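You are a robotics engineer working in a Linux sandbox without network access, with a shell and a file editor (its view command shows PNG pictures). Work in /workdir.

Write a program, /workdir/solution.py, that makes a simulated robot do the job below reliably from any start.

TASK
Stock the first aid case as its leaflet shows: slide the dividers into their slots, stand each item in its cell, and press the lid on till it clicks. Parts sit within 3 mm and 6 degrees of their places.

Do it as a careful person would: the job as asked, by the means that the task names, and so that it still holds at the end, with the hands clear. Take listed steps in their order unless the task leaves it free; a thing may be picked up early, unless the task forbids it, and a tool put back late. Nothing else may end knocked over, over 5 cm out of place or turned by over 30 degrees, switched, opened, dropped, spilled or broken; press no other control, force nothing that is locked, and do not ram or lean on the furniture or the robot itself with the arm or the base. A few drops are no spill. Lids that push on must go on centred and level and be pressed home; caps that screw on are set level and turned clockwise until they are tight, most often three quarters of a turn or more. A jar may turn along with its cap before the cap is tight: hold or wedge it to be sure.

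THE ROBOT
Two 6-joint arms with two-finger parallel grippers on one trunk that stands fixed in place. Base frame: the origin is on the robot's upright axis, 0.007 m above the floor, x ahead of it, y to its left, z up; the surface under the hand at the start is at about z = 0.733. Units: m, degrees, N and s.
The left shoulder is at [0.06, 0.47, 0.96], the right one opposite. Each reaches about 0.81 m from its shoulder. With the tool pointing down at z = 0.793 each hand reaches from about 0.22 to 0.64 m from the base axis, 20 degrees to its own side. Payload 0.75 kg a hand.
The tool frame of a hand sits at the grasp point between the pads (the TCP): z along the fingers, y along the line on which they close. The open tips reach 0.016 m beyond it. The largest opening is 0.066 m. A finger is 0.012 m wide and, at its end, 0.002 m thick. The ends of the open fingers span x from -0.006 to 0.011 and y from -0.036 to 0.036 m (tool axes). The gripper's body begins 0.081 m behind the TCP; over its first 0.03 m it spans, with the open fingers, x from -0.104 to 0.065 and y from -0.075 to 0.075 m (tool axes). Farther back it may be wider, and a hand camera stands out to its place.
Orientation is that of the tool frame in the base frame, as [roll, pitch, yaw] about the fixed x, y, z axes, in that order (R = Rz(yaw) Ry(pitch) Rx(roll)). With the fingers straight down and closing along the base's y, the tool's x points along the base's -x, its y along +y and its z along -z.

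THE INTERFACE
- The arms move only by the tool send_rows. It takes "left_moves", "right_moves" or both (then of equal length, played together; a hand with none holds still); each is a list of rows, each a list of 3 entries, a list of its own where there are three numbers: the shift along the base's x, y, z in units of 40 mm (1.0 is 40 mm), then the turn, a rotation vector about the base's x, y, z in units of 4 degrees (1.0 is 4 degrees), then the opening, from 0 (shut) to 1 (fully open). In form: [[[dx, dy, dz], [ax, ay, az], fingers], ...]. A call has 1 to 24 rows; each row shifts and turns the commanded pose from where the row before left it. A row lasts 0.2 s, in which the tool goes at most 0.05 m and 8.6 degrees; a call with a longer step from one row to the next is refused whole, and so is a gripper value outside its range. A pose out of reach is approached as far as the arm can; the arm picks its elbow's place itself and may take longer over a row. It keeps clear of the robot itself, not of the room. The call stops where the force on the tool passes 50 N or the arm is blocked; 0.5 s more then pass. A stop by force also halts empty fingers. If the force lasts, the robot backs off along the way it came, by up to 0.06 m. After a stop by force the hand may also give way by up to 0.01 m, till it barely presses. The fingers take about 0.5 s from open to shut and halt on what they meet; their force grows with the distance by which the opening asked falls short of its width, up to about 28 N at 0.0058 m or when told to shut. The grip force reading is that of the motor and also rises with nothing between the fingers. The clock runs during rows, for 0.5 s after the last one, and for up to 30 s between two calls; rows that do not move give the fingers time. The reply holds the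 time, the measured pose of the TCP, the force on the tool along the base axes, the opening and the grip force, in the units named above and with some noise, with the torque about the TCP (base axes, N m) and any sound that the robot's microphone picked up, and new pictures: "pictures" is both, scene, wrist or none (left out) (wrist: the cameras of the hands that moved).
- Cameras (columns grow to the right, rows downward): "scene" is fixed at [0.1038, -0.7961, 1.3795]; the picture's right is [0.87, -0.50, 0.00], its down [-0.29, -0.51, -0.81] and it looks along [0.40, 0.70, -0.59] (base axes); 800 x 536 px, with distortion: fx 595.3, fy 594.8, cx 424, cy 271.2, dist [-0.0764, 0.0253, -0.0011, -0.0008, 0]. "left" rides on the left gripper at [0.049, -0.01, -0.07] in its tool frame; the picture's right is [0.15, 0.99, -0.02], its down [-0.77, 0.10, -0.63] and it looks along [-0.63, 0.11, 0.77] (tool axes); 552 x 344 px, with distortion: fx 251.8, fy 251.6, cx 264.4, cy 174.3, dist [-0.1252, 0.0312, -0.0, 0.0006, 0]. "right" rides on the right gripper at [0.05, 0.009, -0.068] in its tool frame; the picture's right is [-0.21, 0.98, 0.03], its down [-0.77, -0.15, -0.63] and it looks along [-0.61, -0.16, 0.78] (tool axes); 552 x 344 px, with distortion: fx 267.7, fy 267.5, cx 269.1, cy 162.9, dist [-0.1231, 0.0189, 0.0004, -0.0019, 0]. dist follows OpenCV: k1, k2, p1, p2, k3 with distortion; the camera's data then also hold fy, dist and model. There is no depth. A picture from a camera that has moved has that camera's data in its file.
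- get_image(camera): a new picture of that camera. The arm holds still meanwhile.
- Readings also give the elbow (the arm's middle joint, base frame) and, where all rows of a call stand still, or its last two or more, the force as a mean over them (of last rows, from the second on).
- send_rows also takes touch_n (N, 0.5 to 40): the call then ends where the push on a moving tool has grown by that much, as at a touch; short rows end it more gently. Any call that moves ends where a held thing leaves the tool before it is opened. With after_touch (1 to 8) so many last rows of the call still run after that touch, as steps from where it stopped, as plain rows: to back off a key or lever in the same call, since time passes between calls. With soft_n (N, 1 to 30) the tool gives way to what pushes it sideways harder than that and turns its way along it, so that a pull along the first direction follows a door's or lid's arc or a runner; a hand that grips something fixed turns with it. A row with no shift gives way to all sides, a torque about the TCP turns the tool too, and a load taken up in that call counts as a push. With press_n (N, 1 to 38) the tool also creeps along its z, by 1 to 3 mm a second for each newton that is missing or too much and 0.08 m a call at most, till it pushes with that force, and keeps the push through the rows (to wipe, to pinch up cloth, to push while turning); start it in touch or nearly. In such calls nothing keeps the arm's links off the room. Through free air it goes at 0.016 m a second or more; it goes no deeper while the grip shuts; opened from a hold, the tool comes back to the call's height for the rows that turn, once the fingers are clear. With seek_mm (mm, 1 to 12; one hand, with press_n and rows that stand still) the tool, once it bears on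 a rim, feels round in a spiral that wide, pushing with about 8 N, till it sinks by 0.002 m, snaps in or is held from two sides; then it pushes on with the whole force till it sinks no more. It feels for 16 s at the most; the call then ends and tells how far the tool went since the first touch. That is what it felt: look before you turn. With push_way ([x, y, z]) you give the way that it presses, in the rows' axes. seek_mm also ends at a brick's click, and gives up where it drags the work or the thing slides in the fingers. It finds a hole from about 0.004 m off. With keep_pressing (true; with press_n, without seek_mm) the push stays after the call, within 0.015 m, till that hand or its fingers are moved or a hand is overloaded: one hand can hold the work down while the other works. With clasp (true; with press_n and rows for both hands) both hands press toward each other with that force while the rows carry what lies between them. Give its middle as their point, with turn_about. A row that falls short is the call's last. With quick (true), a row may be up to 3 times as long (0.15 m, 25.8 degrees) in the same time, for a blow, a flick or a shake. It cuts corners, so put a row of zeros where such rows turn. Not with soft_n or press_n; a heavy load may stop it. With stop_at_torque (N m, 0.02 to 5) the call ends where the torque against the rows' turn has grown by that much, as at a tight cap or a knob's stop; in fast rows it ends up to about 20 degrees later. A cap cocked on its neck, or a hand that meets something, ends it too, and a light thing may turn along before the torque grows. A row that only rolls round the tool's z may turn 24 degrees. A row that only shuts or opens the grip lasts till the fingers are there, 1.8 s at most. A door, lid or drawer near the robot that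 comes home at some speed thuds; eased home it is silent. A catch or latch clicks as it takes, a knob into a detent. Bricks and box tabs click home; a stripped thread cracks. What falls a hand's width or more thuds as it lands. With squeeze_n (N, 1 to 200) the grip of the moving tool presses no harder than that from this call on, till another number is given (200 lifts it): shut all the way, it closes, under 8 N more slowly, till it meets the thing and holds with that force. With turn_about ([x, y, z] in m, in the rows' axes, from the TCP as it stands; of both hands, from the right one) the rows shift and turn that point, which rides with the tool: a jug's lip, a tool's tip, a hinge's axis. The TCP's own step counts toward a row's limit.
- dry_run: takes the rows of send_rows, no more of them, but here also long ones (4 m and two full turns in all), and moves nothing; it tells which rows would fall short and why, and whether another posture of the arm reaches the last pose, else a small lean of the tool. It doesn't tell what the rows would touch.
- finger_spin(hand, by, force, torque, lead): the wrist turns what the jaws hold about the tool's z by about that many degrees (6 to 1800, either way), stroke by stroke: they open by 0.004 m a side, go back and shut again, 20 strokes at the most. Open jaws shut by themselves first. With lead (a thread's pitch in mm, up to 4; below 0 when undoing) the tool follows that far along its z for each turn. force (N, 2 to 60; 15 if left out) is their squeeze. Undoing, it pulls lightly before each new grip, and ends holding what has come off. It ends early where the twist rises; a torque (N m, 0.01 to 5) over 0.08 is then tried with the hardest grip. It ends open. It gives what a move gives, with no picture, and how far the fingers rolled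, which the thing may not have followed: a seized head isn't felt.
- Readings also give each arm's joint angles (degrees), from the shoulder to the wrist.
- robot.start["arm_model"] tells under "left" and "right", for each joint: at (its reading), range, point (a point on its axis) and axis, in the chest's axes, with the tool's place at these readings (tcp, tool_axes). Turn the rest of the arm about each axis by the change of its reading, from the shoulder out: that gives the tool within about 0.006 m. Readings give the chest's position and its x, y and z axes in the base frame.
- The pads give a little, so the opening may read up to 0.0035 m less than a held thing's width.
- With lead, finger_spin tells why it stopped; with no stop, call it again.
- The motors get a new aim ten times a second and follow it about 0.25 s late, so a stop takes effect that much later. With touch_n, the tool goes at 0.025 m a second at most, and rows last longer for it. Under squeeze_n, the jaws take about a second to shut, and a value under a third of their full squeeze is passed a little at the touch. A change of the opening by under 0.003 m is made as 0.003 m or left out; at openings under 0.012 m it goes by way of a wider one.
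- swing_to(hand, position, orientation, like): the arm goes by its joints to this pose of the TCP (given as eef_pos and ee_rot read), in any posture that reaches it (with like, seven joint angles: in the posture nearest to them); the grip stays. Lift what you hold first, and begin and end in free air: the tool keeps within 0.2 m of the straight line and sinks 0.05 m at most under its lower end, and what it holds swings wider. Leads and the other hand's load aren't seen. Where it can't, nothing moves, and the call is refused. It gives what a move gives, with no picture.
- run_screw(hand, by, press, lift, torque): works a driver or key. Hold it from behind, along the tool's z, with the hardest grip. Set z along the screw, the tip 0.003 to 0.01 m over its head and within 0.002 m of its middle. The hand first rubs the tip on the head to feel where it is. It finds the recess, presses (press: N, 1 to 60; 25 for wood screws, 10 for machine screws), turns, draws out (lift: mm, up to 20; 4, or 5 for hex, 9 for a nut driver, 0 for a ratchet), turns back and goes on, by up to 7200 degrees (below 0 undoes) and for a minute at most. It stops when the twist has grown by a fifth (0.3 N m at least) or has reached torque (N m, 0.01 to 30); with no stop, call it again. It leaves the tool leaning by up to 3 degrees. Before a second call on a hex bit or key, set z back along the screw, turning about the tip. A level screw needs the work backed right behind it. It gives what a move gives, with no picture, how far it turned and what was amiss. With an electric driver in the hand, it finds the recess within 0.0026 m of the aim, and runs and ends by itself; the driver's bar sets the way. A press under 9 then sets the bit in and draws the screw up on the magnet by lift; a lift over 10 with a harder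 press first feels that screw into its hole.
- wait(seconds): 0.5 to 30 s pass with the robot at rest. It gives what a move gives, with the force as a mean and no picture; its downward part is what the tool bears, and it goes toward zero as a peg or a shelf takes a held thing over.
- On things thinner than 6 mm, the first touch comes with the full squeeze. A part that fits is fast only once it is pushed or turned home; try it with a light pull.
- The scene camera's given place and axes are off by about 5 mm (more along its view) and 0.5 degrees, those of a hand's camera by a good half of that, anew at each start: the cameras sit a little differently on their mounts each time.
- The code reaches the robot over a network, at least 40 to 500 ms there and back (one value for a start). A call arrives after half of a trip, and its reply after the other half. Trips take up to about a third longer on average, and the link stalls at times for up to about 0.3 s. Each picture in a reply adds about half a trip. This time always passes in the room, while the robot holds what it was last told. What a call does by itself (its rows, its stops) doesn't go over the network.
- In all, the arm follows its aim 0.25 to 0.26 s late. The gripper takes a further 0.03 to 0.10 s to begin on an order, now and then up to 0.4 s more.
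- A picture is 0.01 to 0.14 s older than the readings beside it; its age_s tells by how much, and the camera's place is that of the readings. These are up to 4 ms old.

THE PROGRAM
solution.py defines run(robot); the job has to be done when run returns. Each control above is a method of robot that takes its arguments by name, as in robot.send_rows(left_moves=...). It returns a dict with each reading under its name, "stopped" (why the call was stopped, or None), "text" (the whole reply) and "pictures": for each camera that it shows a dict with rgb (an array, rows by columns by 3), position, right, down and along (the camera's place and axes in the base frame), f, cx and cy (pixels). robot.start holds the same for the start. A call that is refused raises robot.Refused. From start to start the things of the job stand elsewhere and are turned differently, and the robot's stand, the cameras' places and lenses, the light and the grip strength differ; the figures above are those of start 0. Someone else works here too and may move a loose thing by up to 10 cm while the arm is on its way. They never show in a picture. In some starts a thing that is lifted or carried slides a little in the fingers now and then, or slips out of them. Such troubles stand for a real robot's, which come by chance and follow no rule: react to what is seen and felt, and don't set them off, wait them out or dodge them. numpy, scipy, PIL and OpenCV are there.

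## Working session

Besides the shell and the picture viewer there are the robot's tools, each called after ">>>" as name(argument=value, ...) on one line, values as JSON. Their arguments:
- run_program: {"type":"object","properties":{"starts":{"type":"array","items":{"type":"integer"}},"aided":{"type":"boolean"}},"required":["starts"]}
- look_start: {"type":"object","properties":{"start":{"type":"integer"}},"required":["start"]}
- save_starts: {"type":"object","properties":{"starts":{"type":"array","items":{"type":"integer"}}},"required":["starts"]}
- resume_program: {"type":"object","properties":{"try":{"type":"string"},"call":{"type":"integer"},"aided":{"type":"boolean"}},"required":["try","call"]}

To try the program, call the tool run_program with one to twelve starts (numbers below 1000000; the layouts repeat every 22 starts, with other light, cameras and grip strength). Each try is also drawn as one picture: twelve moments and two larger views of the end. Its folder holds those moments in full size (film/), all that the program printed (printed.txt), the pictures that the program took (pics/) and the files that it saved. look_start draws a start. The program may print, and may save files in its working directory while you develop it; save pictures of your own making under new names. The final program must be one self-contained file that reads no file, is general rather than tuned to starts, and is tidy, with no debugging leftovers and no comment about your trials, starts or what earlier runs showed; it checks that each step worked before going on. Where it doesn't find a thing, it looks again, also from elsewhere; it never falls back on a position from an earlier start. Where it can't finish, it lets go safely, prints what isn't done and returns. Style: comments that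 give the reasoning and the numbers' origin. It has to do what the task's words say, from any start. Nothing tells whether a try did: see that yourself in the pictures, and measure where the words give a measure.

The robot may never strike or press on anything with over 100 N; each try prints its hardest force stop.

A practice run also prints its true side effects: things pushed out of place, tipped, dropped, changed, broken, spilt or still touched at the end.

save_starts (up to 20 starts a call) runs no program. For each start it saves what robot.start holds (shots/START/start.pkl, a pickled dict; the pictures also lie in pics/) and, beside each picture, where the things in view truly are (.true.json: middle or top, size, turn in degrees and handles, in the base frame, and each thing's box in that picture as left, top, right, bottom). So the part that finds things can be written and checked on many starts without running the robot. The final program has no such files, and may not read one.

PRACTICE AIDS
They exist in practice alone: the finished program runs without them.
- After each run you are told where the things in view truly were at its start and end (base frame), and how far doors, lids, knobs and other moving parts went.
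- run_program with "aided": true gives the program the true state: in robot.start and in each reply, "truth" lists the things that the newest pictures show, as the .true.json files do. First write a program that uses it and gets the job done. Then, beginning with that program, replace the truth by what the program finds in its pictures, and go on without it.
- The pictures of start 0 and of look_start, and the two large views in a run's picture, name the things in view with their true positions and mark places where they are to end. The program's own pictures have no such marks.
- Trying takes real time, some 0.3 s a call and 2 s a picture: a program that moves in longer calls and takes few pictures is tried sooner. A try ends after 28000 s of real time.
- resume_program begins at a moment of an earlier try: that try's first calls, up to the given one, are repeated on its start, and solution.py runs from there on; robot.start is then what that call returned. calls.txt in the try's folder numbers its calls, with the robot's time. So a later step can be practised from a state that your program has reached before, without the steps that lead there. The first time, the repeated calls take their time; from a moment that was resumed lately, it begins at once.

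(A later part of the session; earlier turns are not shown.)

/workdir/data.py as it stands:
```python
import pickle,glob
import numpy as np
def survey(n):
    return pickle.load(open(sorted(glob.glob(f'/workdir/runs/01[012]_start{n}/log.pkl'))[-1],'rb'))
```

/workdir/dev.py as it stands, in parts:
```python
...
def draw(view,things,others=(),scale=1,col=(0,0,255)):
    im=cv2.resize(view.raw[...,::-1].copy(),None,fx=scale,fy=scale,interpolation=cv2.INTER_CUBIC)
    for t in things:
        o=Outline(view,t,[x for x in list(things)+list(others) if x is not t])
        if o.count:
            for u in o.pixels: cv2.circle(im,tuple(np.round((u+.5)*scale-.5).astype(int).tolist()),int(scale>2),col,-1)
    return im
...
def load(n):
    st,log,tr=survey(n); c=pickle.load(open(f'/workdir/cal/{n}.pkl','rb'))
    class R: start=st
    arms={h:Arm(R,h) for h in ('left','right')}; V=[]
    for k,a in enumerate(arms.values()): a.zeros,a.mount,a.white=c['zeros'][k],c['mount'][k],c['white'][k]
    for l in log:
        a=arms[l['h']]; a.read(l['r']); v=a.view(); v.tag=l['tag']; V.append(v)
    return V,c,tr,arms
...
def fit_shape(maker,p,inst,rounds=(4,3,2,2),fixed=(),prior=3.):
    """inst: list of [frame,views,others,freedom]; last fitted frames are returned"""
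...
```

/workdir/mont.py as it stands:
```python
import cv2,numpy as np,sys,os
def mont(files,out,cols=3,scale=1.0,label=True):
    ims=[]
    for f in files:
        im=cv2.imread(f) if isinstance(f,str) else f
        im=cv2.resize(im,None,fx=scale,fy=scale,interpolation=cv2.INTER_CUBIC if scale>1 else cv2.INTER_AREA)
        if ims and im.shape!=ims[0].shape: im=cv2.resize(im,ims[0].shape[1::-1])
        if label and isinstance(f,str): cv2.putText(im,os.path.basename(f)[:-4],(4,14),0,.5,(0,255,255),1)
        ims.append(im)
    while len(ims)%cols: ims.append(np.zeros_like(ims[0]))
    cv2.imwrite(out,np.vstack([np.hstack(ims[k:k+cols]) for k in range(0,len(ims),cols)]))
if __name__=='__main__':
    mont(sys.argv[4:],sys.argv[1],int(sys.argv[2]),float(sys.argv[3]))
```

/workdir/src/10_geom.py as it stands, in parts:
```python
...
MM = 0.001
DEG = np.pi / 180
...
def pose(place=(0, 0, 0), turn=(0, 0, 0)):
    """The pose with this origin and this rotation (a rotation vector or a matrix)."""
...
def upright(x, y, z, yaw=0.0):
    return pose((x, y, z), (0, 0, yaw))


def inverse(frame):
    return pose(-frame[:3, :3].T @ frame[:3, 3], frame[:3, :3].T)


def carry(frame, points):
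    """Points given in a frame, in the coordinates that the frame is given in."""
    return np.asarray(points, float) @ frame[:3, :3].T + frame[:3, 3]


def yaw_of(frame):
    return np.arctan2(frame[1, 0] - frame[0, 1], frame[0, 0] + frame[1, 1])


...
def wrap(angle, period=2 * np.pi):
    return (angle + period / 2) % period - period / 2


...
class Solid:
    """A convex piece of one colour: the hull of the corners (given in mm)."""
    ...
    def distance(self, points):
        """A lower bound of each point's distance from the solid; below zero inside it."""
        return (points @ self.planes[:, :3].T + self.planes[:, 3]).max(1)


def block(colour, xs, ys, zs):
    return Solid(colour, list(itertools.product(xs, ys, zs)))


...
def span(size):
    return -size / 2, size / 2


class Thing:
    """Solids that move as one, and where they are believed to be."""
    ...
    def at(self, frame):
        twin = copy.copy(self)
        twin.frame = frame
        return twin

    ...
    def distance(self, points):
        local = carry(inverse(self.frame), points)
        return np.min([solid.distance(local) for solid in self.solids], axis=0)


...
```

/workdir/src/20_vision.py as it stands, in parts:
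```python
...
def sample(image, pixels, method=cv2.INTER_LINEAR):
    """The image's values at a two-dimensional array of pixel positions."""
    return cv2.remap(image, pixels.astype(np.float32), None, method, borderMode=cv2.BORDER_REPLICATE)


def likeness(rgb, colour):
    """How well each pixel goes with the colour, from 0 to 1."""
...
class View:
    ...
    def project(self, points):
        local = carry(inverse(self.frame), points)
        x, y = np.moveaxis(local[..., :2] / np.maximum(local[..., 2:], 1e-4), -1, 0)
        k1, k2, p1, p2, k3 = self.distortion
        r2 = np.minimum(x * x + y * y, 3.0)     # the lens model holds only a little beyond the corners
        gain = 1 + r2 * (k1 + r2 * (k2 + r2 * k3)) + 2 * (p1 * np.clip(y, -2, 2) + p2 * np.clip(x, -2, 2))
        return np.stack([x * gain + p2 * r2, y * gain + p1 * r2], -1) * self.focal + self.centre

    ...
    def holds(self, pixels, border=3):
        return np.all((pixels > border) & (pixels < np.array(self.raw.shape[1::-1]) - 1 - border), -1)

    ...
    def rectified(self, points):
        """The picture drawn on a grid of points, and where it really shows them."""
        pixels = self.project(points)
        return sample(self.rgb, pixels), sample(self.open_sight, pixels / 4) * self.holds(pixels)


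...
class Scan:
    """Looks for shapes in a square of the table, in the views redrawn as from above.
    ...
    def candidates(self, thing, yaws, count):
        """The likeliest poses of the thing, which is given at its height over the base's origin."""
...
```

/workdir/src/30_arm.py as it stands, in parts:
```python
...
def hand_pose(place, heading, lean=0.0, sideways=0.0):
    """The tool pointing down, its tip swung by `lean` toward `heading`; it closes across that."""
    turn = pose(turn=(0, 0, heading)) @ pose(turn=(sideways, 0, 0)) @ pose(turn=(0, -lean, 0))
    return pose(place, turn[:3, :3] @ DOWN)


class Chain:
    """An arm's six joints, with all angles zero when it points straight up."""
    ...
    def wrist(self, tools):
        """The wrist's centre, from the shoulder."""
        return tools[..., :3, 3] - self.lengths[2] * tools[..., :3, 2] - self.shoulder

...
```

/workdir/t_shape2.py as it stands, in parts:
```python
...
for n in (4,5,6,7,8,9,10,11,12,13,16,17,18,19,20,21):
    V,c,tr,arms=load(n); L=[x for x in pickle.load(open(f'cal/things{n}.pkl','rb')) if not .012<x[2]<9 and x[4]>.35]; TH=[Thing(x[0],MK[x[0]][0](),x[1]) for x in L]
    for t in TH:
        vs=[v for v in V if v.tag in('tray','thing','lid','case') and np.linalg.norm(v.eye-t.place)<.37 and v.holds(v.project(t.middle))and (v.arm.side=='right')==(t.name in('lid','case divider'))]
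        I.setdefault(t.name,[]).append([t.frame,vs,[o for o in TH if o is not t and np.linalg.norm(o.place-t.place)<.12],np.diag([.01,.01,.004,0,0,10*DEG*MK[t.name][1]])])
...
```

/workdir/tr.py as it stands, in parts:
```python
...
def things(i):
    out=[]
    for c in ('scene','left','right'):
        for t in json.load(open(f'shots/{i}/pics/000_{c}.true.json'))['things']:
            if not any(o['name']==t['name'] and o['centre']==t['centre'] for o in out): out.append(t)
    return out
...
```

View /workdir/v/a.png

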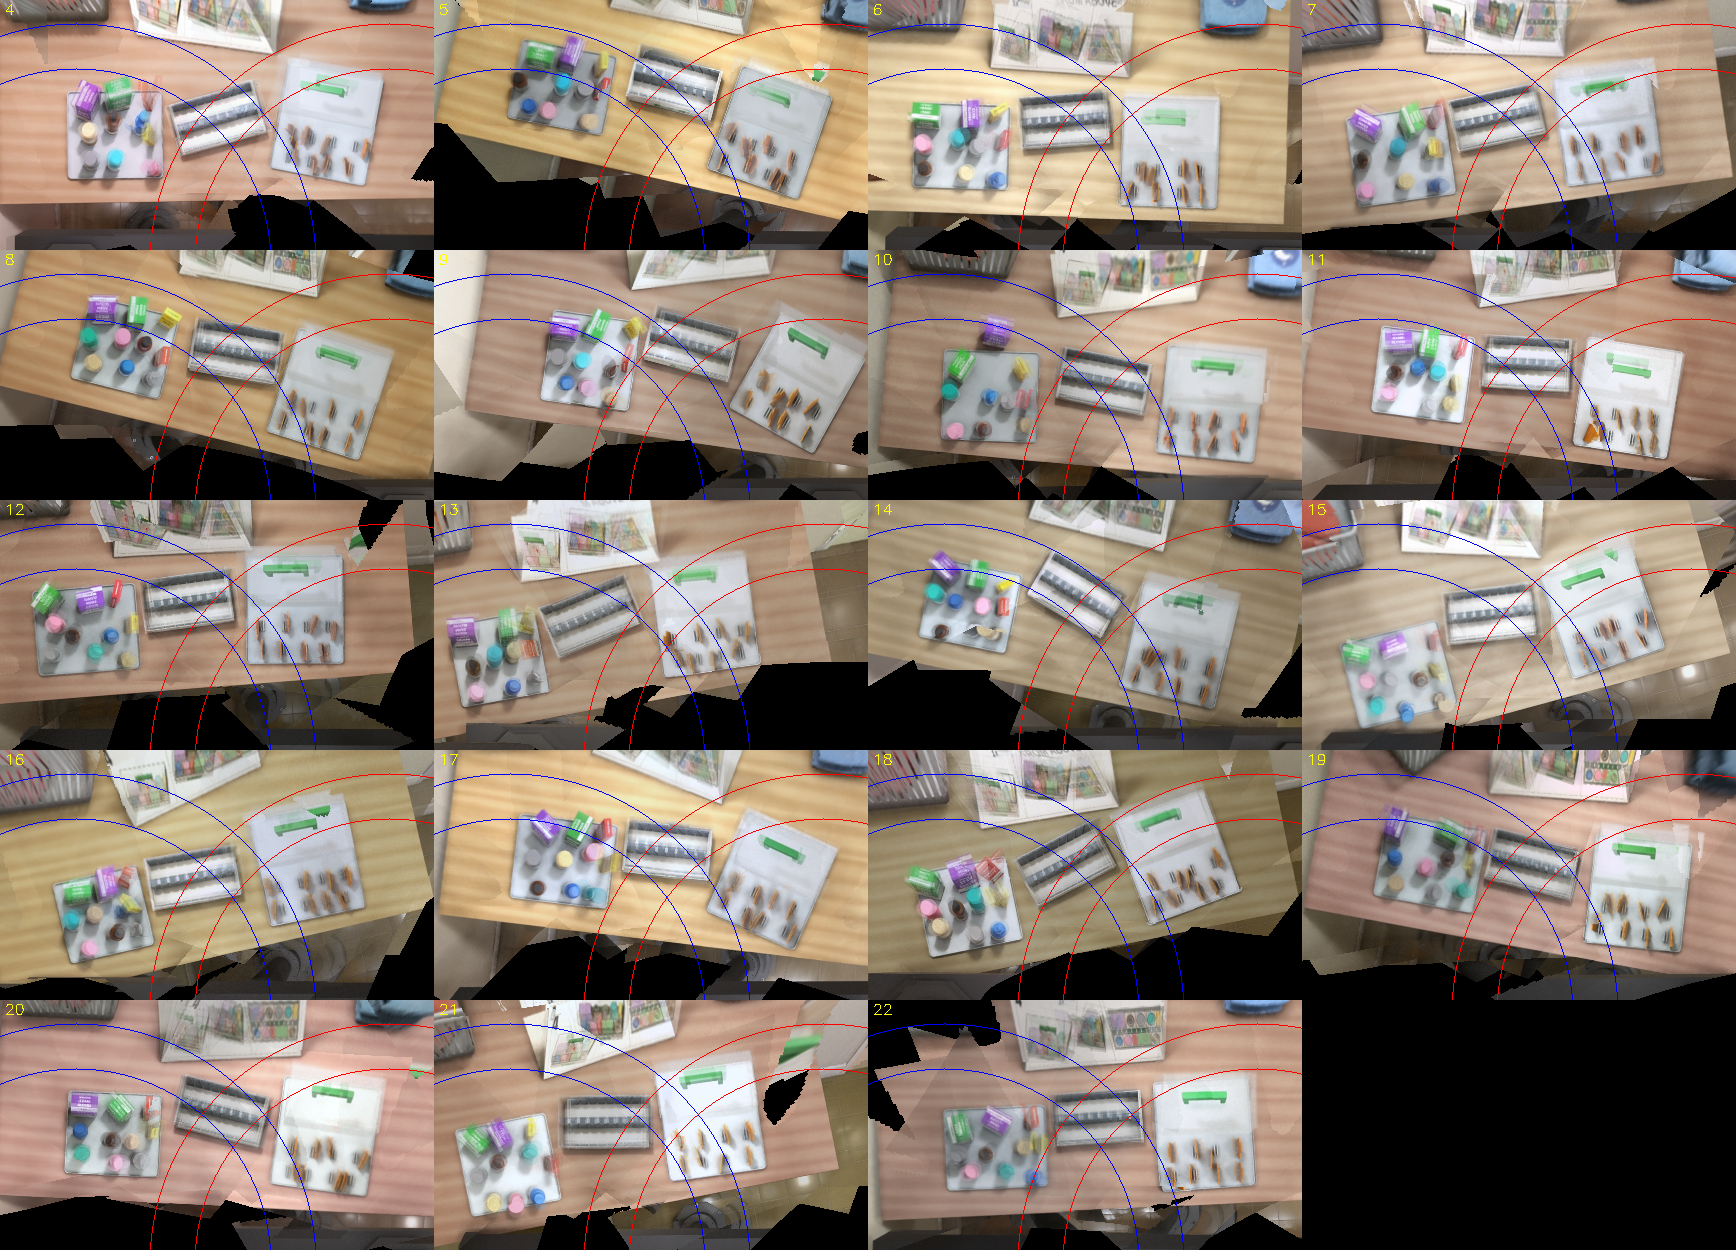

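```bash
cd /workdir && export OMP_NUM_THREADS=1 OPENBLAS_NUM_THREADS=1 && cat > t_tray.py <<'E'
from dev import *
COLOURS['tray']=(0,180,0,.14)
def mk(a,b,h=8): return Thing('tray',[Solid('tray',[(sx*(a/2-dx),sy*(b/2-dy),z) for sx in(-1,1) for sy in(-1,1) for dx,dy in((0,8),(8,0)) for z in(h-2,h)])])
inst={'left':[],'right':[]}; ims=[]
for n in range(4,23):
    V,c,tr,arms=load(n); z=c['case'][2,3]; s=f'{n}'; res={}
    for h,(a,b) in (('left',(285,255)),('right',(290,330))):
        t0=time.time()
        vs=[v for v in V if v.arm.side==h and v.tag in('tray','over')]
        sc=Scan(vs,carry(c['case'],[-.33,-.05,0] if h=='left' else [.33,-.07,0]),.3)
        C=sc.candidates(mk(a,b).at(pose((0,0,z))),(-90+np.arange(-36,37,3))*DEG,2)
        f=Fit(C[0],vs,(),np.diag([.01,.01,.004,0,0,10*DEG]),(8,6,4,3))
        inst[h].append([f.thing.frame,vs,(),np.diag([.01,.01,.001,0,0,10*DEG])]); res[h]=f.thing.frame
        L=inverse(c['case'])@f.thing.frame
        s+=f' | {sc.scores[0]:.2f} {sc.scores[1]:.2f} {f.support:.2f} {f.colouring:.2f} {L[:3,3]*1000} {yaw_of(L)/DEG:.0f} {time.time()-t0:.1f}s'
        if n in(4,13,15): ims.append(draw(vs[1],[f.thing]))
    print(s); pickle.dump(res,open(f'cal/trays{n}.pkl','wb'))
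fit_shape(mk,dict(a=285,b=255,h=8),inst['left'],rounds=(6,4,3,2),prior=10)
fit_shape(mk,dict(a=290,b=330,h=8),inst['right'],rounds=(6,4,3,2),prior=10)
mont(ims,'v/a.png',2,1.4)
E
python3 t_tray.py 2>&1 | tail -25
```

```text
4 | 0.37 0.21 0.79 0.78 [-309.12   40.75    1.5 ] -14 1.0s | 0.35 0.20 0.60 0.91 [312.12 -84.71   1.78] -26 1.1s
5 | 0.25 0.15 0.65 0.71 [-328.73  -70.05    2.98] 3 0.8s | 0.45 0.28 0.71 0.88 [307.95 -58.05   0.73] -5 0.8s
6 | 0.34 0.22 0.62 0.77 [-318.13  -42.64   -0.88] -6 0.8s | 0.38 0.34 0.64 0.88 [ 302.97 -105.04    2.55] -6 0.8s
7 | 0.26 0.15 0.56 0.76 [-313.48  -48.49   12.61] -4 0.8s | 0.32 0.30 0.54 0.80 [ 312.41 -117.74    3.48] -4 0.9s
8 | 0.26 0.16 0.58 0.73 [-332.87  -28.67   -9.6 ] -5 0.8s | 0.41 0.30 0.61 0.89 [295.74 -64.88   1.37] -9 1.0s
9 | 0.21 0.19 0.56 0.75 [-268.71 -113.08    7.85] 6 0.8s | 0.39 0.25 0.76 0.86 [334.42 -18.63   0.39] -15 1.0s
10 | 0.35 0.18 0.64 0.78 [-322.73  -99.78   14.18] 8 0.9s | 0.36 0.27 0.55 0.88 [325.59   4.1    4.  ] 4 0.9s
11 | 0.34 0.21 0.67 0.78 [-314.61  -41.58    1.19] -4 0.8s | 0.47 0.30 0.64 0.90 [304.34 -71.28   3.16] -6 0.9s
12 | 0.27 0.27 0.60 0.70 [-324.58  -32.09   -2.91] -3 0.9s | 0.42 0.29 0.66 0.89 [312.14 -53.97   1.3 ] -7 0.9s
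13 | 0.23 0.13 0.55 0.71 [-295.57   -4.04   -7.14] -12 0.9s | 0.30 0.23 0.53 0.90 [ 314.09 -118.66    3.34] -14 1.0s
14 | 0.21 0.18 0.34 0.71 [-264.26 -173.81  -11.91] 20 0.9s | 0.37 0.30 0.72 0.89 [339.98  36.36   2.22] 17 0.9s
15 | 0.26 0.16 0.48 0.79 [-299.31 -139.44    8.24] 8 0.9s | 0.37 0.27 0.57 0.91 [329.43 -18.64  -7.43] 13 1.0s
16 | 0.22 0.16 0.50 0.67 [-275.6   -48.65   -6.61] 3 0.9s | 0.39 0.31 0.75 0.87 [339.06  -5.79   4.15] 2 1.0s
17 | 0.34 0.18 0.64 0.77 [-312.    -50.57    3.99] -1 0.9s | 0.46 0.23 0.71 0.89 [316.93 -45.58   2.28] -18 1.0s
18 | 0.30 0.16 0.68 0.71 [-322.35   28.63   -4.78] -16 0.8s | 0.48 0.31 0.66 0.89 [ 301.08 -123.36   -7.92] -7 0.9s
19 | 0.25 0.24 0.59 0.78 [-290.73  -52.77   -0.47] 3 0.8s | 0.39 0.26 0.56 0.89 [325.39  -2.76  -7.76] 7 0.9s
20 | 0.30 0.15 0.50 0.77 [-304.53 -130.33  -10.63] 11 0.8s | 0.34 0.23 0.64 0.88 [313.5   16.04   2.72] 6 0.9s
21 | 0.23 0.20 0.51 0.70 [-284.33 -112.05    9.05] 11 0.8s | 0.46 0.31 0.66 0.90 [311.78  11.64   1.34] 8 0.9s
22 | 0.25 0.25 0.42 0.76 [-326.54  -58.23  -12.75] -2 0.9s | 0.33 0.31 0.62 0.79 [ 311.47 -106.91    4.04] -0 1.0s
19 support 0.61 {'a': 284.25, 'b': 253.6, 'h': 9.61} [0.09 0.1  0.26]
19 support 0.68 {'a': 290.35, 'b': 327.45, 'h': 7.65} [0.07 0.13 0.25]
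```

View /workdir/v/a.png

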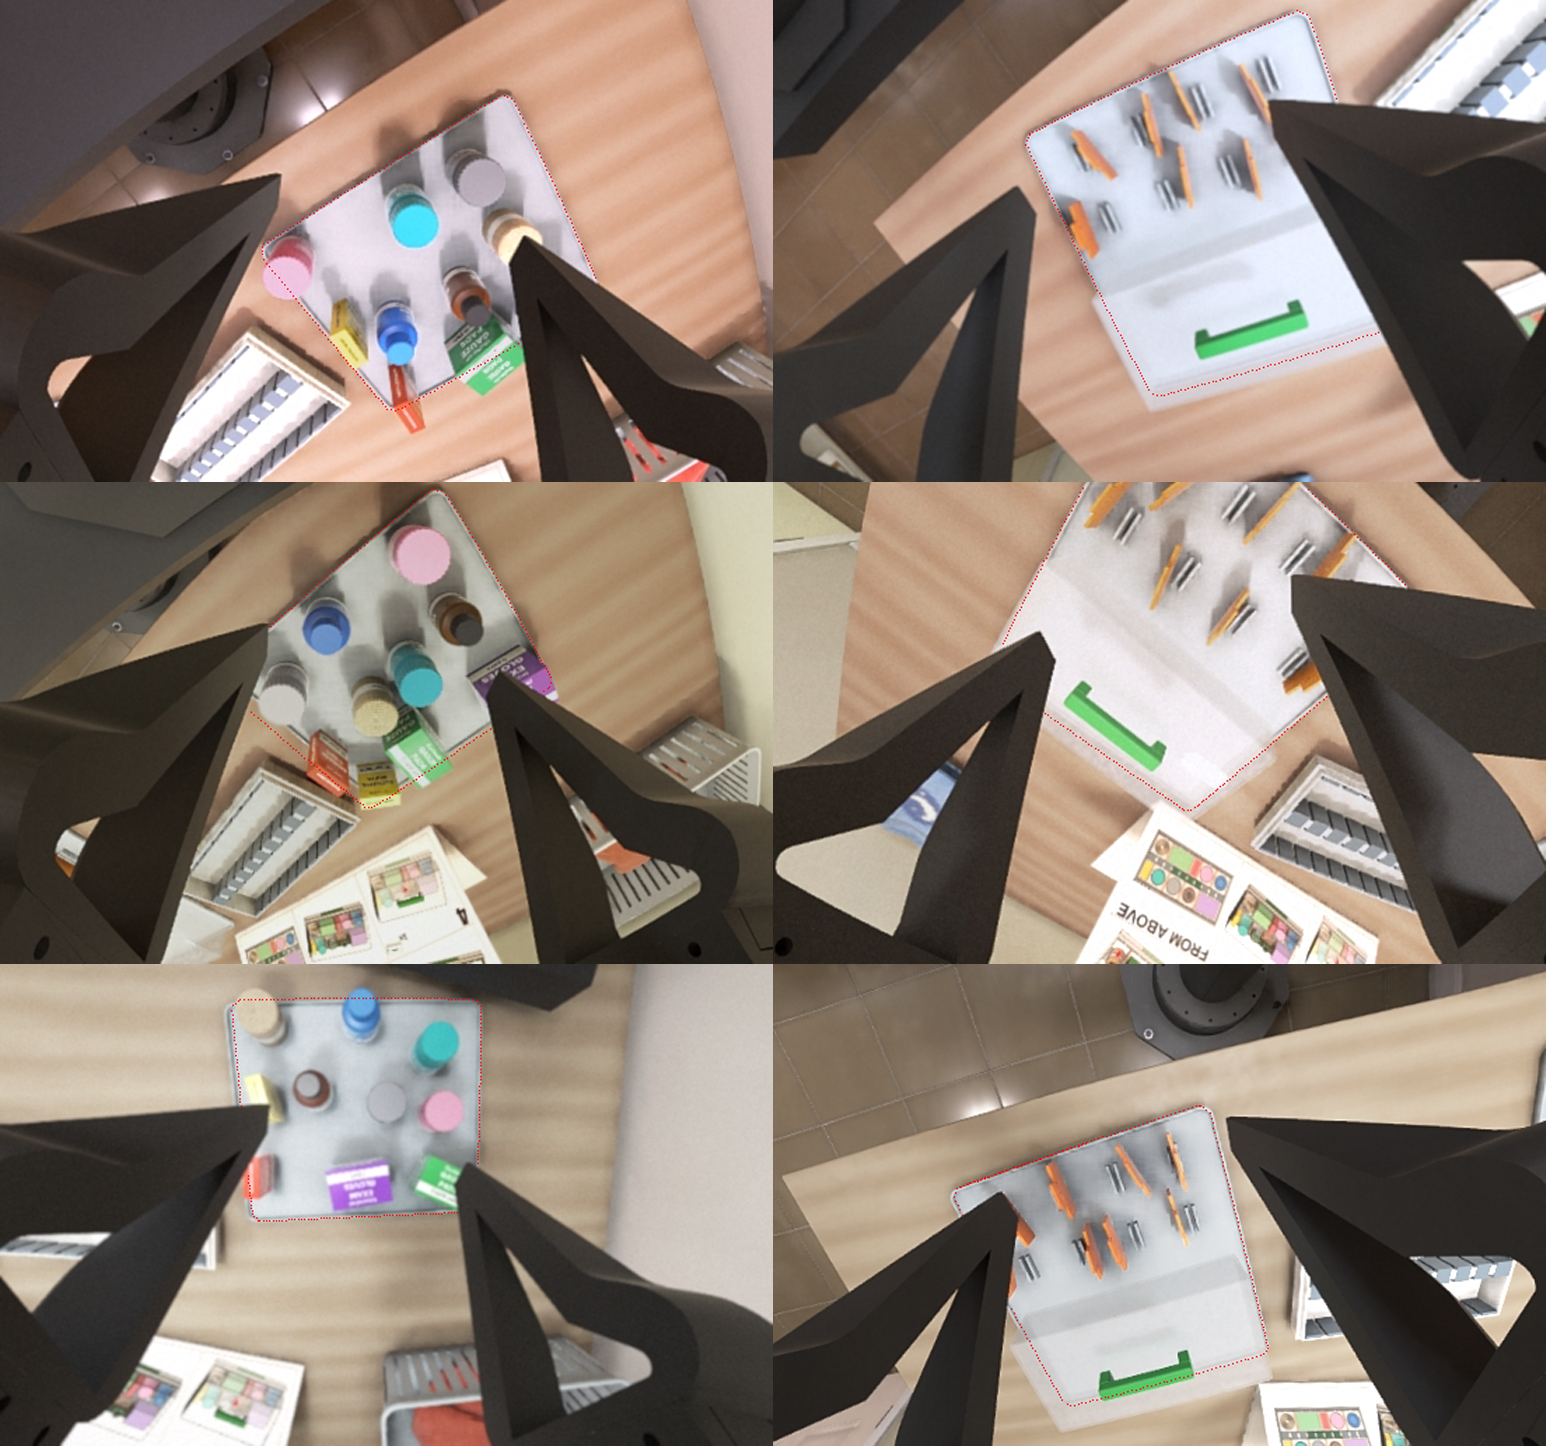

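```bash
cd /workdir && export OMP_NUM_THREADS=1 OPENBLAS_NUM_THREADS=1
cat > t_station.py <<'E'
from dev import *
slots=[(k*25-125,35.1) for k in(3,5,7,9)]+[(k*25-125,-35.1) for k in(2,4,5,8)]
foot=np.array([(x,y,0) for x in np.linspace(-.132,.132,14) for y in np.linspace(-.071,.071,8) if abs(x)>.131 or abs(y)>.07])
for n in range(4,23):
    st,log,tr=survey(n); c=pickle.load(open(f'cal/{n}.pkl','rb')); T=pickle.load(open(f'cal/trays{n}.pkl','rb')); z=c['case'][2,3]
    ch=Chain(st,'right'); cl=Chain(st,'left')
    trays=[Thing('t',[block('x',span(a),span(b),(-100,100))],T[h]) for h,a,b in(('left',290,260),('right',295,335))]
    hull=ConvexHull(np.concatenate([carry(t.frame,t.corners)[:,:2] for t in trays])).equations
    out=[]
    for margin in(.05,.08,.11):
      best=(9,)
      for yaw in yaw_of(c['case'])+np.arange(-10,91,5)*DEG:
        X=np.stack(np.meshgrid(np.arange(.2,.6,.006),np.arange(-.2,.3,.006),[z]),-1).reshape(-1,3)
        X=X[(X[:,:2]@hull[:,:2].T+hull[:,2]).max(1)<-margin]
        F=carry(upright(0,0,0,yaw),foot)
        P=(X[:,None]+F).reshape(-1,3); X=X[np.min([t.distance(P).reshape(len(X),-1).min(1) for t in trays],0)>.008]
        if not len(X): continue
        G=np.array([hand_pose(carry(upright(0,0,0,yaw),[x*MM,y*MM,.045]),yaw+np.pi/2,35*DEG)@pose((0,0,-.014)) for x,y in slots])
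        W=np.linalg.norm(ch.wrist(G)+X[:,None],axis=2).max(1); k=W.argmin()
        if W[k]<best[0]: best=(W[k],X[k],yaw)
      out.append(f'{best[0]:.3f} {best[1][:2]} {best[2]/DEG:.0f}')
    th=pickle.load(open(f'cal/things{n}.pkl','rb')); L=[t[1] for t in th if t[0]=='lid'][0]; d=L[:3,3]-ch.shoulder
    D=[(np.linalg.norm(ch.wrist(hand_pose(np.array(t['centre'])+[0,0,.015],wrap((t['yaw']+90)*DEG,np.pi),35*DEG)@pose((0,0,-.014))))) for t in tr if t['name']=='case divider']
    I=[np.hypot(*(np.array(t['centre'])-cl.shoulder)[:2]) for t in tr if t['name'] in [i.name for i in ITEMS]]
    print(n,c['case'][:2,3],'%.0f'%(yaw_of(c['case'])/DEG),' | '.join(out),'|| lid %.3f %.0f'%(np.hypot(*d[:2]),wrap(yaw_of(L)-np.arctan2(d[1],d[0]),np.pi)/DEG),'div %.3f item %.3f'%(max(D),max(I)))
E
python3 t_station.py 2>&1 | tail -25
```

```text
4 [0.48 0.05] -75 0.499 [0.36 0.03] -35 | 0.510 [0.39 0.02] -35 | 0.526 [0.42 0.02] -40 || lid 0.527 60 div 0.421 item 0.529
5 [ 0.59 -0.02] -104 0.503 [ 0.42 -0.01] -39 | 0.518 [ 0.44 -0.01] -39 | 0.532 [ 0.48 -0.02] -44 || lid 0.486 54 div 0.438 item 0.627
6 [0.48 0.11] -86 0.516 [0.3  0.08] -26 | 0.534 [0.33 0.08] -26 | 0.547 [0.36 0.08] -31 || lid 0.488 54 div 0.443 item 0.424
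7 [0.49 0.11] -78 0.500 [0.3  0.06] -28 | 0.519 [0.33 0.06] -28 | 0.535 [0.36 0.07] -33 || lid 0.557 68 div 0.418 item 0.449
8 [ 0.53 -0.  ] -99 0.494 [0.38 0.  ] -34 | 0.507 [0.41 0.  ] -39 | 0.525 [ 0.44 -0.  ] -39 || lid 0.461 51 div 0.397 item 0.603
9 [ 0.56 -0.07] -104 0.439 [ 0.37 -0.06] -39 | 0.449 [ 0.39 -0.08] -34 | 0.461 [ 0.43 -0.07] -44 || lid 0.460 55 div 0.353 item 0.599
10 [ 0.45 -0.  ] -101 0.417 [ 0.3  -0.04] -31 | 0.433 [ 0.33 -0.03] -36 | 0.449 [ 0.36 -0.03] -36 || lid 0.417 66 div 0.341 item 0.544
11 [0.5  0.03] -93 0.481 [0.34 0.02] -33 | 0.496 [0.37 0.01] -33 | 0.514 [0.4  0.02] -38 || lid 0.452 55 div 0.393 item 0.537
12 [0.54 0.13] -82 0.582 [0.39 0.11] -32 | 0.601 [0.42 0.11] -32 | 0.620 [0.45 0.11] -37 || lid 0.611 62 div 0.486 item 0.495
13 [0.49 0.23] -68 0.614 [0.34 0.16] -23 | 0.631 [0.37 0.17] -28 | 0.649 [0.4  0.17] -28 || lid 0.634 59 div 0.529 item 0.388
14 [0.56 0.08] -120 0.529 [0.37 0.05] -30 | 0.543 [0.4  0.05] -35 | 0.556 [0.43 0.05] -35 || lid 0.485 48 div 0.443 item 0.566
15 [0.5  0.13] -84 0.510 [0.33 0.06] -29 | 0.536 [0.36 0.07] -34 | 0.557 [0.38 0.08] -34 || lid 0.603 79 div 0.386 item 0.401
16 [0.46 0.12] -80 0.513 [0.34 0.05] -30 | 0.537 [0.37 0.06] -30 | 0.555 [0.4  0.07] -35 || lid 0.587 74 div 0.423 item 0.409
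17 [ 0.54 -0.  ] -96 0.487 [0.37 0.  ] -36 | 0.501 [ 0.4  -0.01] -36 | 0.511 [ 0.43 -0.02] -36 || lid 0.471 49 div 0.423 item 0.589
18 [0.5 0.1] -63 0.500 [0.35 0.03] -33 | 0.527 [0.38 0.05] -33 | 0.553 [0.41 0.06] -38 || lid 0.604 84 div 0.383 item 0.430
19 [0.5  0.01] -103 0.463 [ 0.36 -0.02] -33 | 0.479 [ 0.39 -0.01] -38 | 0.501 [ 0.42 -0.01] -38 || lid 0.473 63 div 0.336 item 0.570
20 [0.5  0.03] -104 0.487 [0.34 0.02] -34 | 0.499 [0.37 0.02] -34 | 0.520 [0.4  0.02] -39 || lid 0.497 60 div 0.380 item 0.493
21 [0.47 0.19] -89 0.586 [0.33 0.14] -24 | 0.608 [0.36 0.15] -24 | 0.626 [0.39 0.16] -29 || lid 0.614 62 div 0.477 item 0.388
22 [0.49 0.01] -86 0.419 [ 0.29 -0.03] -31 | 0.442 [ 0.32 -0.02] -31 | 0.459 [ 0.35 -0.01] -36 || lid 0.482 72 div 0.328 item 0.488
```

>>> save_starts(starts=[40,41,42,43,44,45,46,47,48,49,50,51,52,53,54,55,56,57,58,59])

```text
shots/40: start.pkl, pics/000_scene.true.json, pics/000_right.true.json, pics/000_left.true.json
shots/41: start.pkl, pics/000_scene.true.json, pics/000_right.true.json, pics/000_left.true.json
shots/42: start.pkl, pics/000_scene.true.json, pics/000_right.true.json, pics/000_left.true.json
shots/43: start.pkl, pics/000_scene.true.json, pics/000_right.true.json, pics/000_left.true.json
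shots/44: start.pkl, pics/000_scene.true.json, pics/000_right.true.json, pics/000_left.true.json
shots/45: start.pkl, pics/000_scene.true.json, pics/000_right.true.json, pics/000_left.true.json
shots/46: start.pkl, pics/000_scene.true.json, pics/000_right.true.json, pics/000_left.true.json
shots/47: start.pkl, pics/000_scene.true.json, pics/000_right.true.json, pics/000_left.true.json
shots/48: start.pkl, pics/000_scene.true.json, pics/000_right.true.json, pics/000_left.true.json
shots/49: start.pkl, pics/000_scene.true.json, pics/000_right.true.json, pics/000_left.true.json
shots/50: start.pkl, pics/000_scene.true.json, pics/000_right.true.json, pics/000_left.true.json
shots/51: start.pkl, pics/000_scene.true.json, pics/000_right.true.json, pics/000_left.true.json
shots/52: start.pkl, pics/000_scene.true.json, pics/000_right.true.json, pics/000_left.true.json
shots/53: start.pkl, pics/000_scene.true.json, pics/000_right.true.json, pics/000_left.true.json
shots/54: start.pkl, pics/000_scene.true.json, pics/000_right.true.json, pics/000_left.true.json
shots/55: start.pkl, pics/000_scene.true.json, pics/000_right.true.json, pics/000_left.true.json
shots/56: start.pkl, pics/000_scene.true.json, pics/000_right.true.json, pics/000_left.true.json
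shots/57: start.pkl, pics/000_scene.true.json, pics/000_right.true.json, pics/000_left.true.json
shots/58: start.pkl, pics/000_scene.true.json, pics/000_right.true.json, pics/000_left.true.json
shots/59: start.pkl, pics/000_scene.true.json, pics/000_right.true.json, pics/000_left.true.json
```

```bash
cd /workdir && cat > /tmp/a.py <<'E'
import sys; sys.path.insert(0,'/workdir')
from tr import *
for k in range(22):
    s=f'{k}: '
    for i in range(k,60,22):
        T=things(i); c=[t for t in T if t['name']=='first aid case']
        s+=str(c and (c[0]['centre'][:2],c[0].get('yaw')))+' '
        s+=' '.join(f"[{t['name']} tilt {t['tilt']}]" for t in T if t.get('tilt',0)>0)
    print(s)
from collections import defaultdict
d=defaultdict(set)
for i in range(60):
    for t in things(i):
        if 'size' in t: d[t['name']].add(tuple(t['size']))
for k,v in d.items(): print(k,sorted(v)[:4],len(v))
E
python3 /tmp/a.py; ls runs/005_start0/film | head -20
```

```text
0: ([0.492, 0.014], -85.0) ([0.492, 0.014], -85.0) ([0.492, 0.014], -85.0) 
1: ([0.57, 0.122], -92.0) ([0.57, 0.122], -92.0) ([0.57, 0.122], -92.0) 
2: ([0.566, 0.146], -77.0) ([0.566, 0.146], -77.0) ([0.566, 0.146], -77.0) 
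3: ([0.529, -0.022], -96.0) ([0.529, -0.023], -96.0) ([0.529, -0.022], -96.0) 
4: ([0.492, 0.048], -75.0) ([0.492, 0.048], -75.0) ([0.492, 0.048], -75.0) 
5: ([0.589, -0.019], -103.0) ([0.589, -0.019], -103.0) ([0.589, -0.019], -103.0) 
6: ([0.481, 0.113], -85.0) ([0.481, 0.113], -85.0) ([0.481, 0.113], -85.0) 
7: ([0.487, 0.11], -78.0) ([0.486, 0.11], -78.0) ([0.486, 0.11], -78.0) 
8: ([0.535, -0.004], -99.0) ([0.535, -0.004], -99.0) ([0.535, -0.004], -99.0) 
9: ([0.557, -0.07], -104.0) ([0.557, -0.07], -104.0) ([0.557, -0.07], -104.0) 
10: ([0.452, -0.003], -101.0) ([0.452, -0.003], -101.0) ([0.452, -0.003], -101.0) 
11: ([0.499, 0.023], -94.0) ([0.499, 0.023], -94.0) ([0.499, 0.023], -94.0) 
12: ([0.533, 0.135], -82.0) ([0.533, 0.135], -82.0) ([0.533, 0.135], -82.0) 
13: ([0.492, 0.231], -68.0) ([0.492, 0.231], -68.0) ([0.492, 0.231], -68.0) 
14: ([0.557, 0.079], -120.0) ([0.557, 0.079], -120.0) ([0.557, 0.079], -120.0) 
15: ([0.506, 0.132], -84.0) ([0.506, 0.132], -84.0) ([0.506, 0.132], -84.0) 
16: ([0.459, 0.116], -80.0) ([0.459, 0.116], -80.0) 
17: ([0.539, -0.001], -96.0) ([0.539, -0.001], -96.0) 
18: ([0.498, 0.106], -62.0) ([0.498, 0.106], -62.0) 
19: ([0.494, 0.007], -103.0) ([0.494, 0.007], -103.0) 
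20: ([0.505, 0.036], -103.0) ([0.505, 0.036], -103.0) 
21: ([0.478, 0.18], -90.0) ([0.478, 0.18], -90.0) 
first aid case [(0.264, 0.142, 0.036)] 1
case divider [(0.003, 0.057, 0.044)] 1
eye wash bottle [(0.04, 0.04, 0.068)] 1
burn gel jar [(0.042, 0.042, 0.056)] 1
bandage strip box [(0.017, 0.044, 0.066)] 1
gauze pad box [(0.066, 0.044, 0.058)] 1
exam glove box [(0.066, 0.044, 0.062)] 1
iodine bottle [(0.039, 0.039, 0.07)] 1
00_0s.png
01_11s.png
02_17s.png
03_28s.png
04_35s.png
05_46s.png
06_53s.png
07_66s.png
08_71s.png
09_82s.png
10_88s.png
11_94s.png
```

```bash
cd /workdir && cat > /tmp/a.py <<'E'
import sys; sys.path.insert(0,'/workdir')
from mont import *
import glob
mont(sorted(glob.glob('runs/005_start0/film/*'))[4:10],'v/a.png',2,1.2)
E
python3 /tmp/a.py
```

```text
(no output)
```

View /workdir/v/a.png

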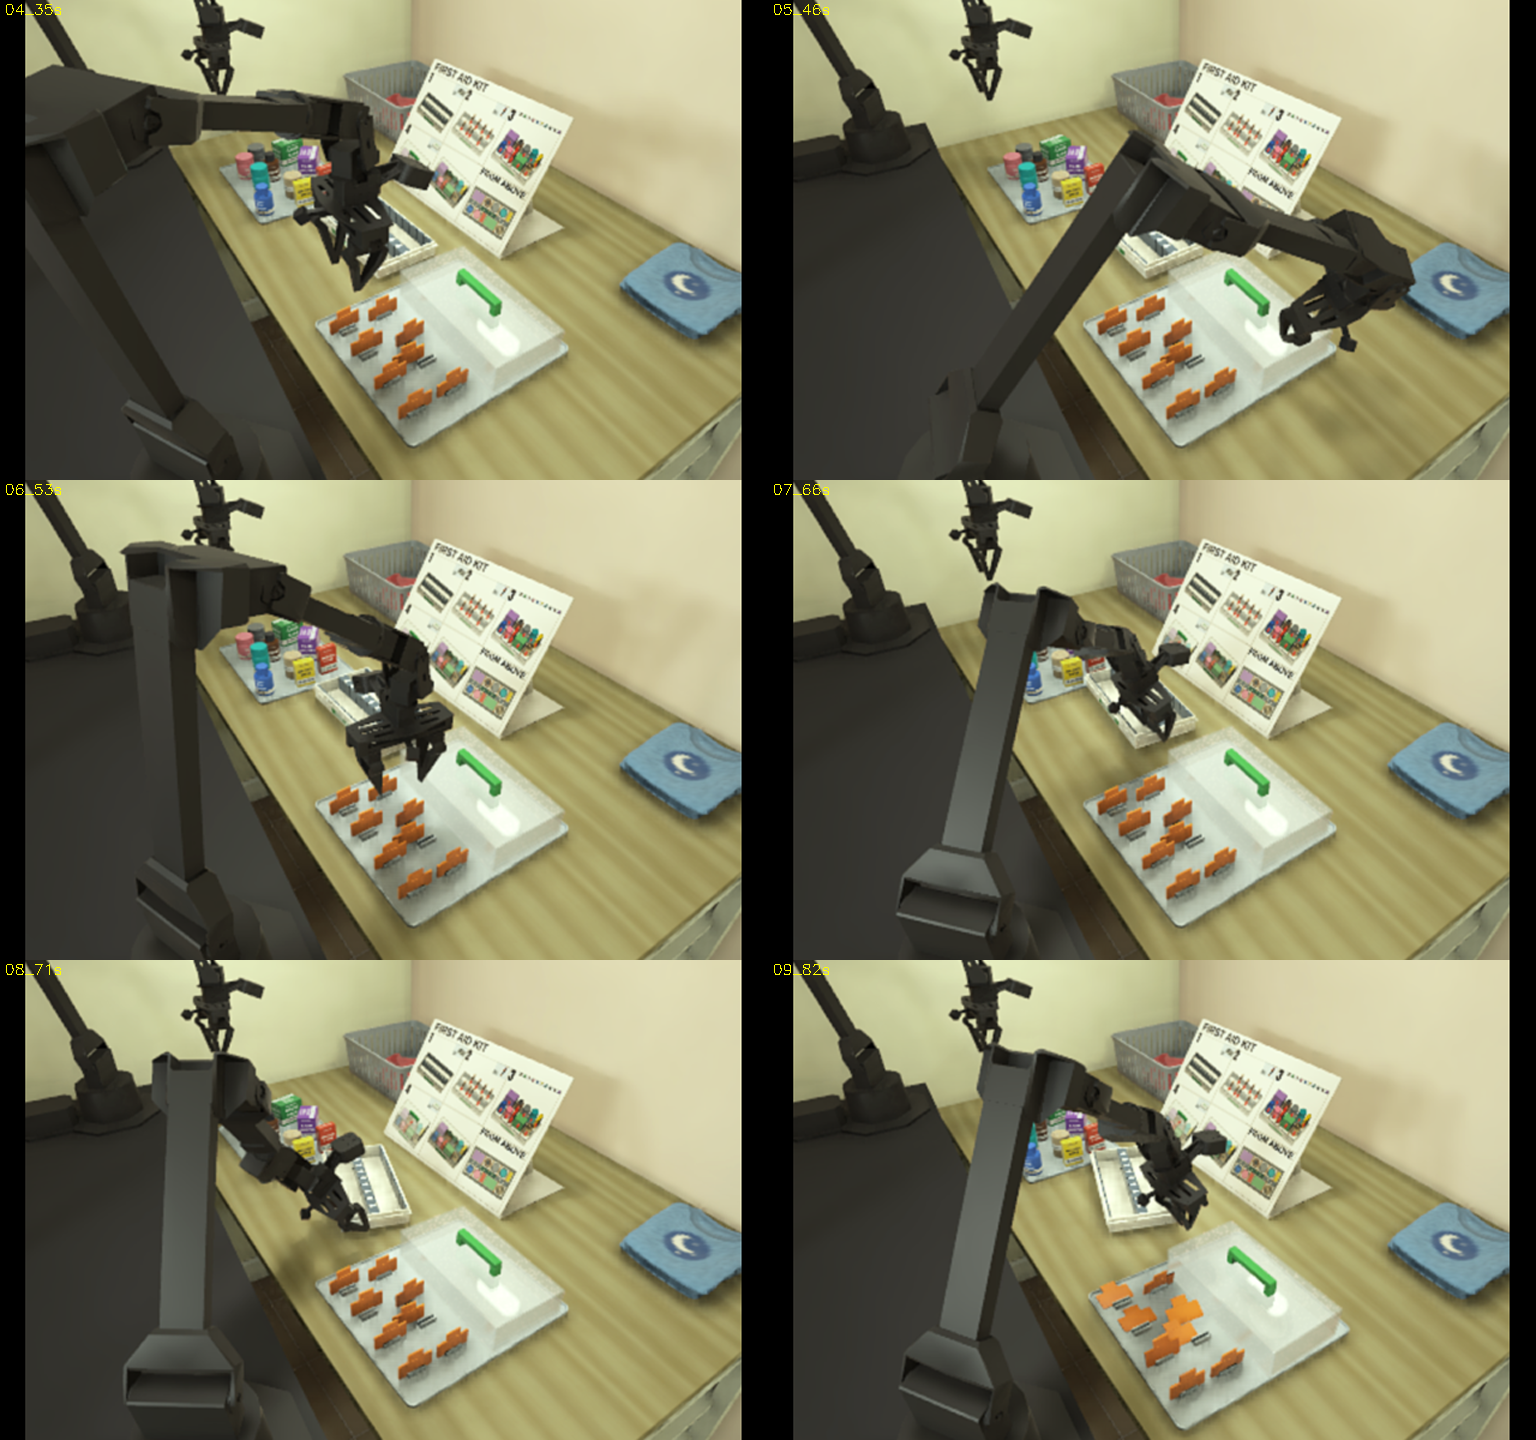

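```bash
cd /workdir && export OMP_NUM_THREADS=1 OPENBLAS_NUM_THREADS=1
cat > t_leaf.py <<'E'
from dev import *
def mk(w=420,h=297,lean=22):
    R=pose(turn=(-lean*DEG,0,0))
    return Thing('leaflet',[Solid('white',carry(R,list(itertools.product(span(w),(0,1),(0,h)))))])
inst=[]
for n in range(4,23):
    V,c,tr,arms=load(n); z=c['case'][2,3]
    vs=[v for v in V if v.tag in('leaflet','over','case')]
    # brute force on foot line
    th=mk(); R=pose(turn=(-22*DEG,0,0))
    def ring(d): return carry(R,np.array([(x,0,d) for x in np.linspace(-200,200,21)]+[(s*(210-d),0,zz) for s in(-1,1) for zz in np.linspace(15,280,12)])*MM)
    inn,out=ring(8),ring(-10)
    H=[c['case']@upright(x,y,0,a*DEG) for x in np.arange(-.16,.16,.008) for y in np.arange(.08,.26,.006) for a in range(-27,28,2)]; H=np.array(H)
    sc=0
    for v in [v for v in vs if v.tag!='case']:
        L=cv2.blur(likeness(v.rgb,'white')*v.rgb.mean(2)/255,(3,3)); r=[];ok=1
        for P in(inn,out):
            px=v.project(np.einsum('nij,kj->nki',H[:,:3,:3],P)+H[:,None,:3,3]).reshape(-1,28*45,2); r.append(sample(L,px)); ok=ok*sample(v.open_sight,px/4)*v.holds(px)
        sc=sc+((r[0]-r[1])*ok).reshape(len(H),-1).mean(1)
    fr=np.diag([.01,.01,.002,0,0,10*DEG])
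    f=Fit(th.at(H[sc.argmax()]),vs,(),fr,(10,8,6,4,3)); L=inverse(c['case'])@f.thing.frame
    print(n,'%.2f %.2f'%(sc.max(),f.support),L[:3,3]*1000,'%.0f'%(yaw_of(L)/DEG)); inst.append([f.thing.frame,vs,(),fr])
p,cur=fit_shape(mk,dict(w=420,h=297,lean=22),inst,rounds=(12,12,8,6,4,3,2),prior=10)
pickle.dump(dict(zip(range(4,23),cur)),open('cal/leaflets.pkl','wb'))
ims=[]
for F,i in zip(cur,inst):
    v=[v for v in i[1] if v.tag=='leaflet'][-1]
    X,Z=np.meshgrid(np.arange(-220,220,.7),np.arange(310,-10,-.7)); P=carry(F@pose(turn=(-p['lean']*DEG,0,0)),np.stack([X,0*X,Z],-1)*MM)
    ims.append(v.rectified(P)[0].clip(0,255).astype(np.uint8)[...,::-1])
mont(ims[:9],'v/a.png',3,1)
E
python3 t_leaf.py 2>&1 | tail -25
```

```text
4 1.80 0.72 [ 26.69 233.62   1.09] -23
5 1.69 0.66 [-40.11 197.18   1.37] 1
6 1.39 0.74 [ -7.55 154.88   1.93] -8
7 1.24 0.52 [ 30.85 200.18  -4.92] -14
8 1.61 0.67 [  6.76 216.54   1.89] -2
9 1.59 0.69 [-23.02 200.79   1.79] 20
10 1.39 0.74 [ 28.19 233.86   0.9 ] 17
11 1.82 0.65 [ 46.46 211.06   2.61] 11
12 1.22 0.77 [  3.5  151.41   3.99] -5
13 1.24 0.58 [ 48.21 133.69   0.93] -13
14 1.47 0.64 [-40.18 192.64   2.49] 17
15 1.03 0.65 [-38.59 195.51   0.48] -9
16 1.52 0.73 [ 50.22 245.21   1.85] 16
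17 1.85 0.50 [-54.88 225.37  -2.27] -16
18 1.67 0.58 [ 20.31 153.21   0.24] -18
19 1.44 0.68 [ 27.38 220.05   2.32] 9
20 1.17 0.60 [-16.07 172.93  -0.25] 16
21 1.60 0.67 [  7.68 204.37   0.8 ] 18
22 1.27 0.51 [  0.23 166.57  -2.37] 1
19 support 0.87 {'w': 421.39, 'h': 301.13, 'lean': 30.09} [0.05 0.08 0.02]
```

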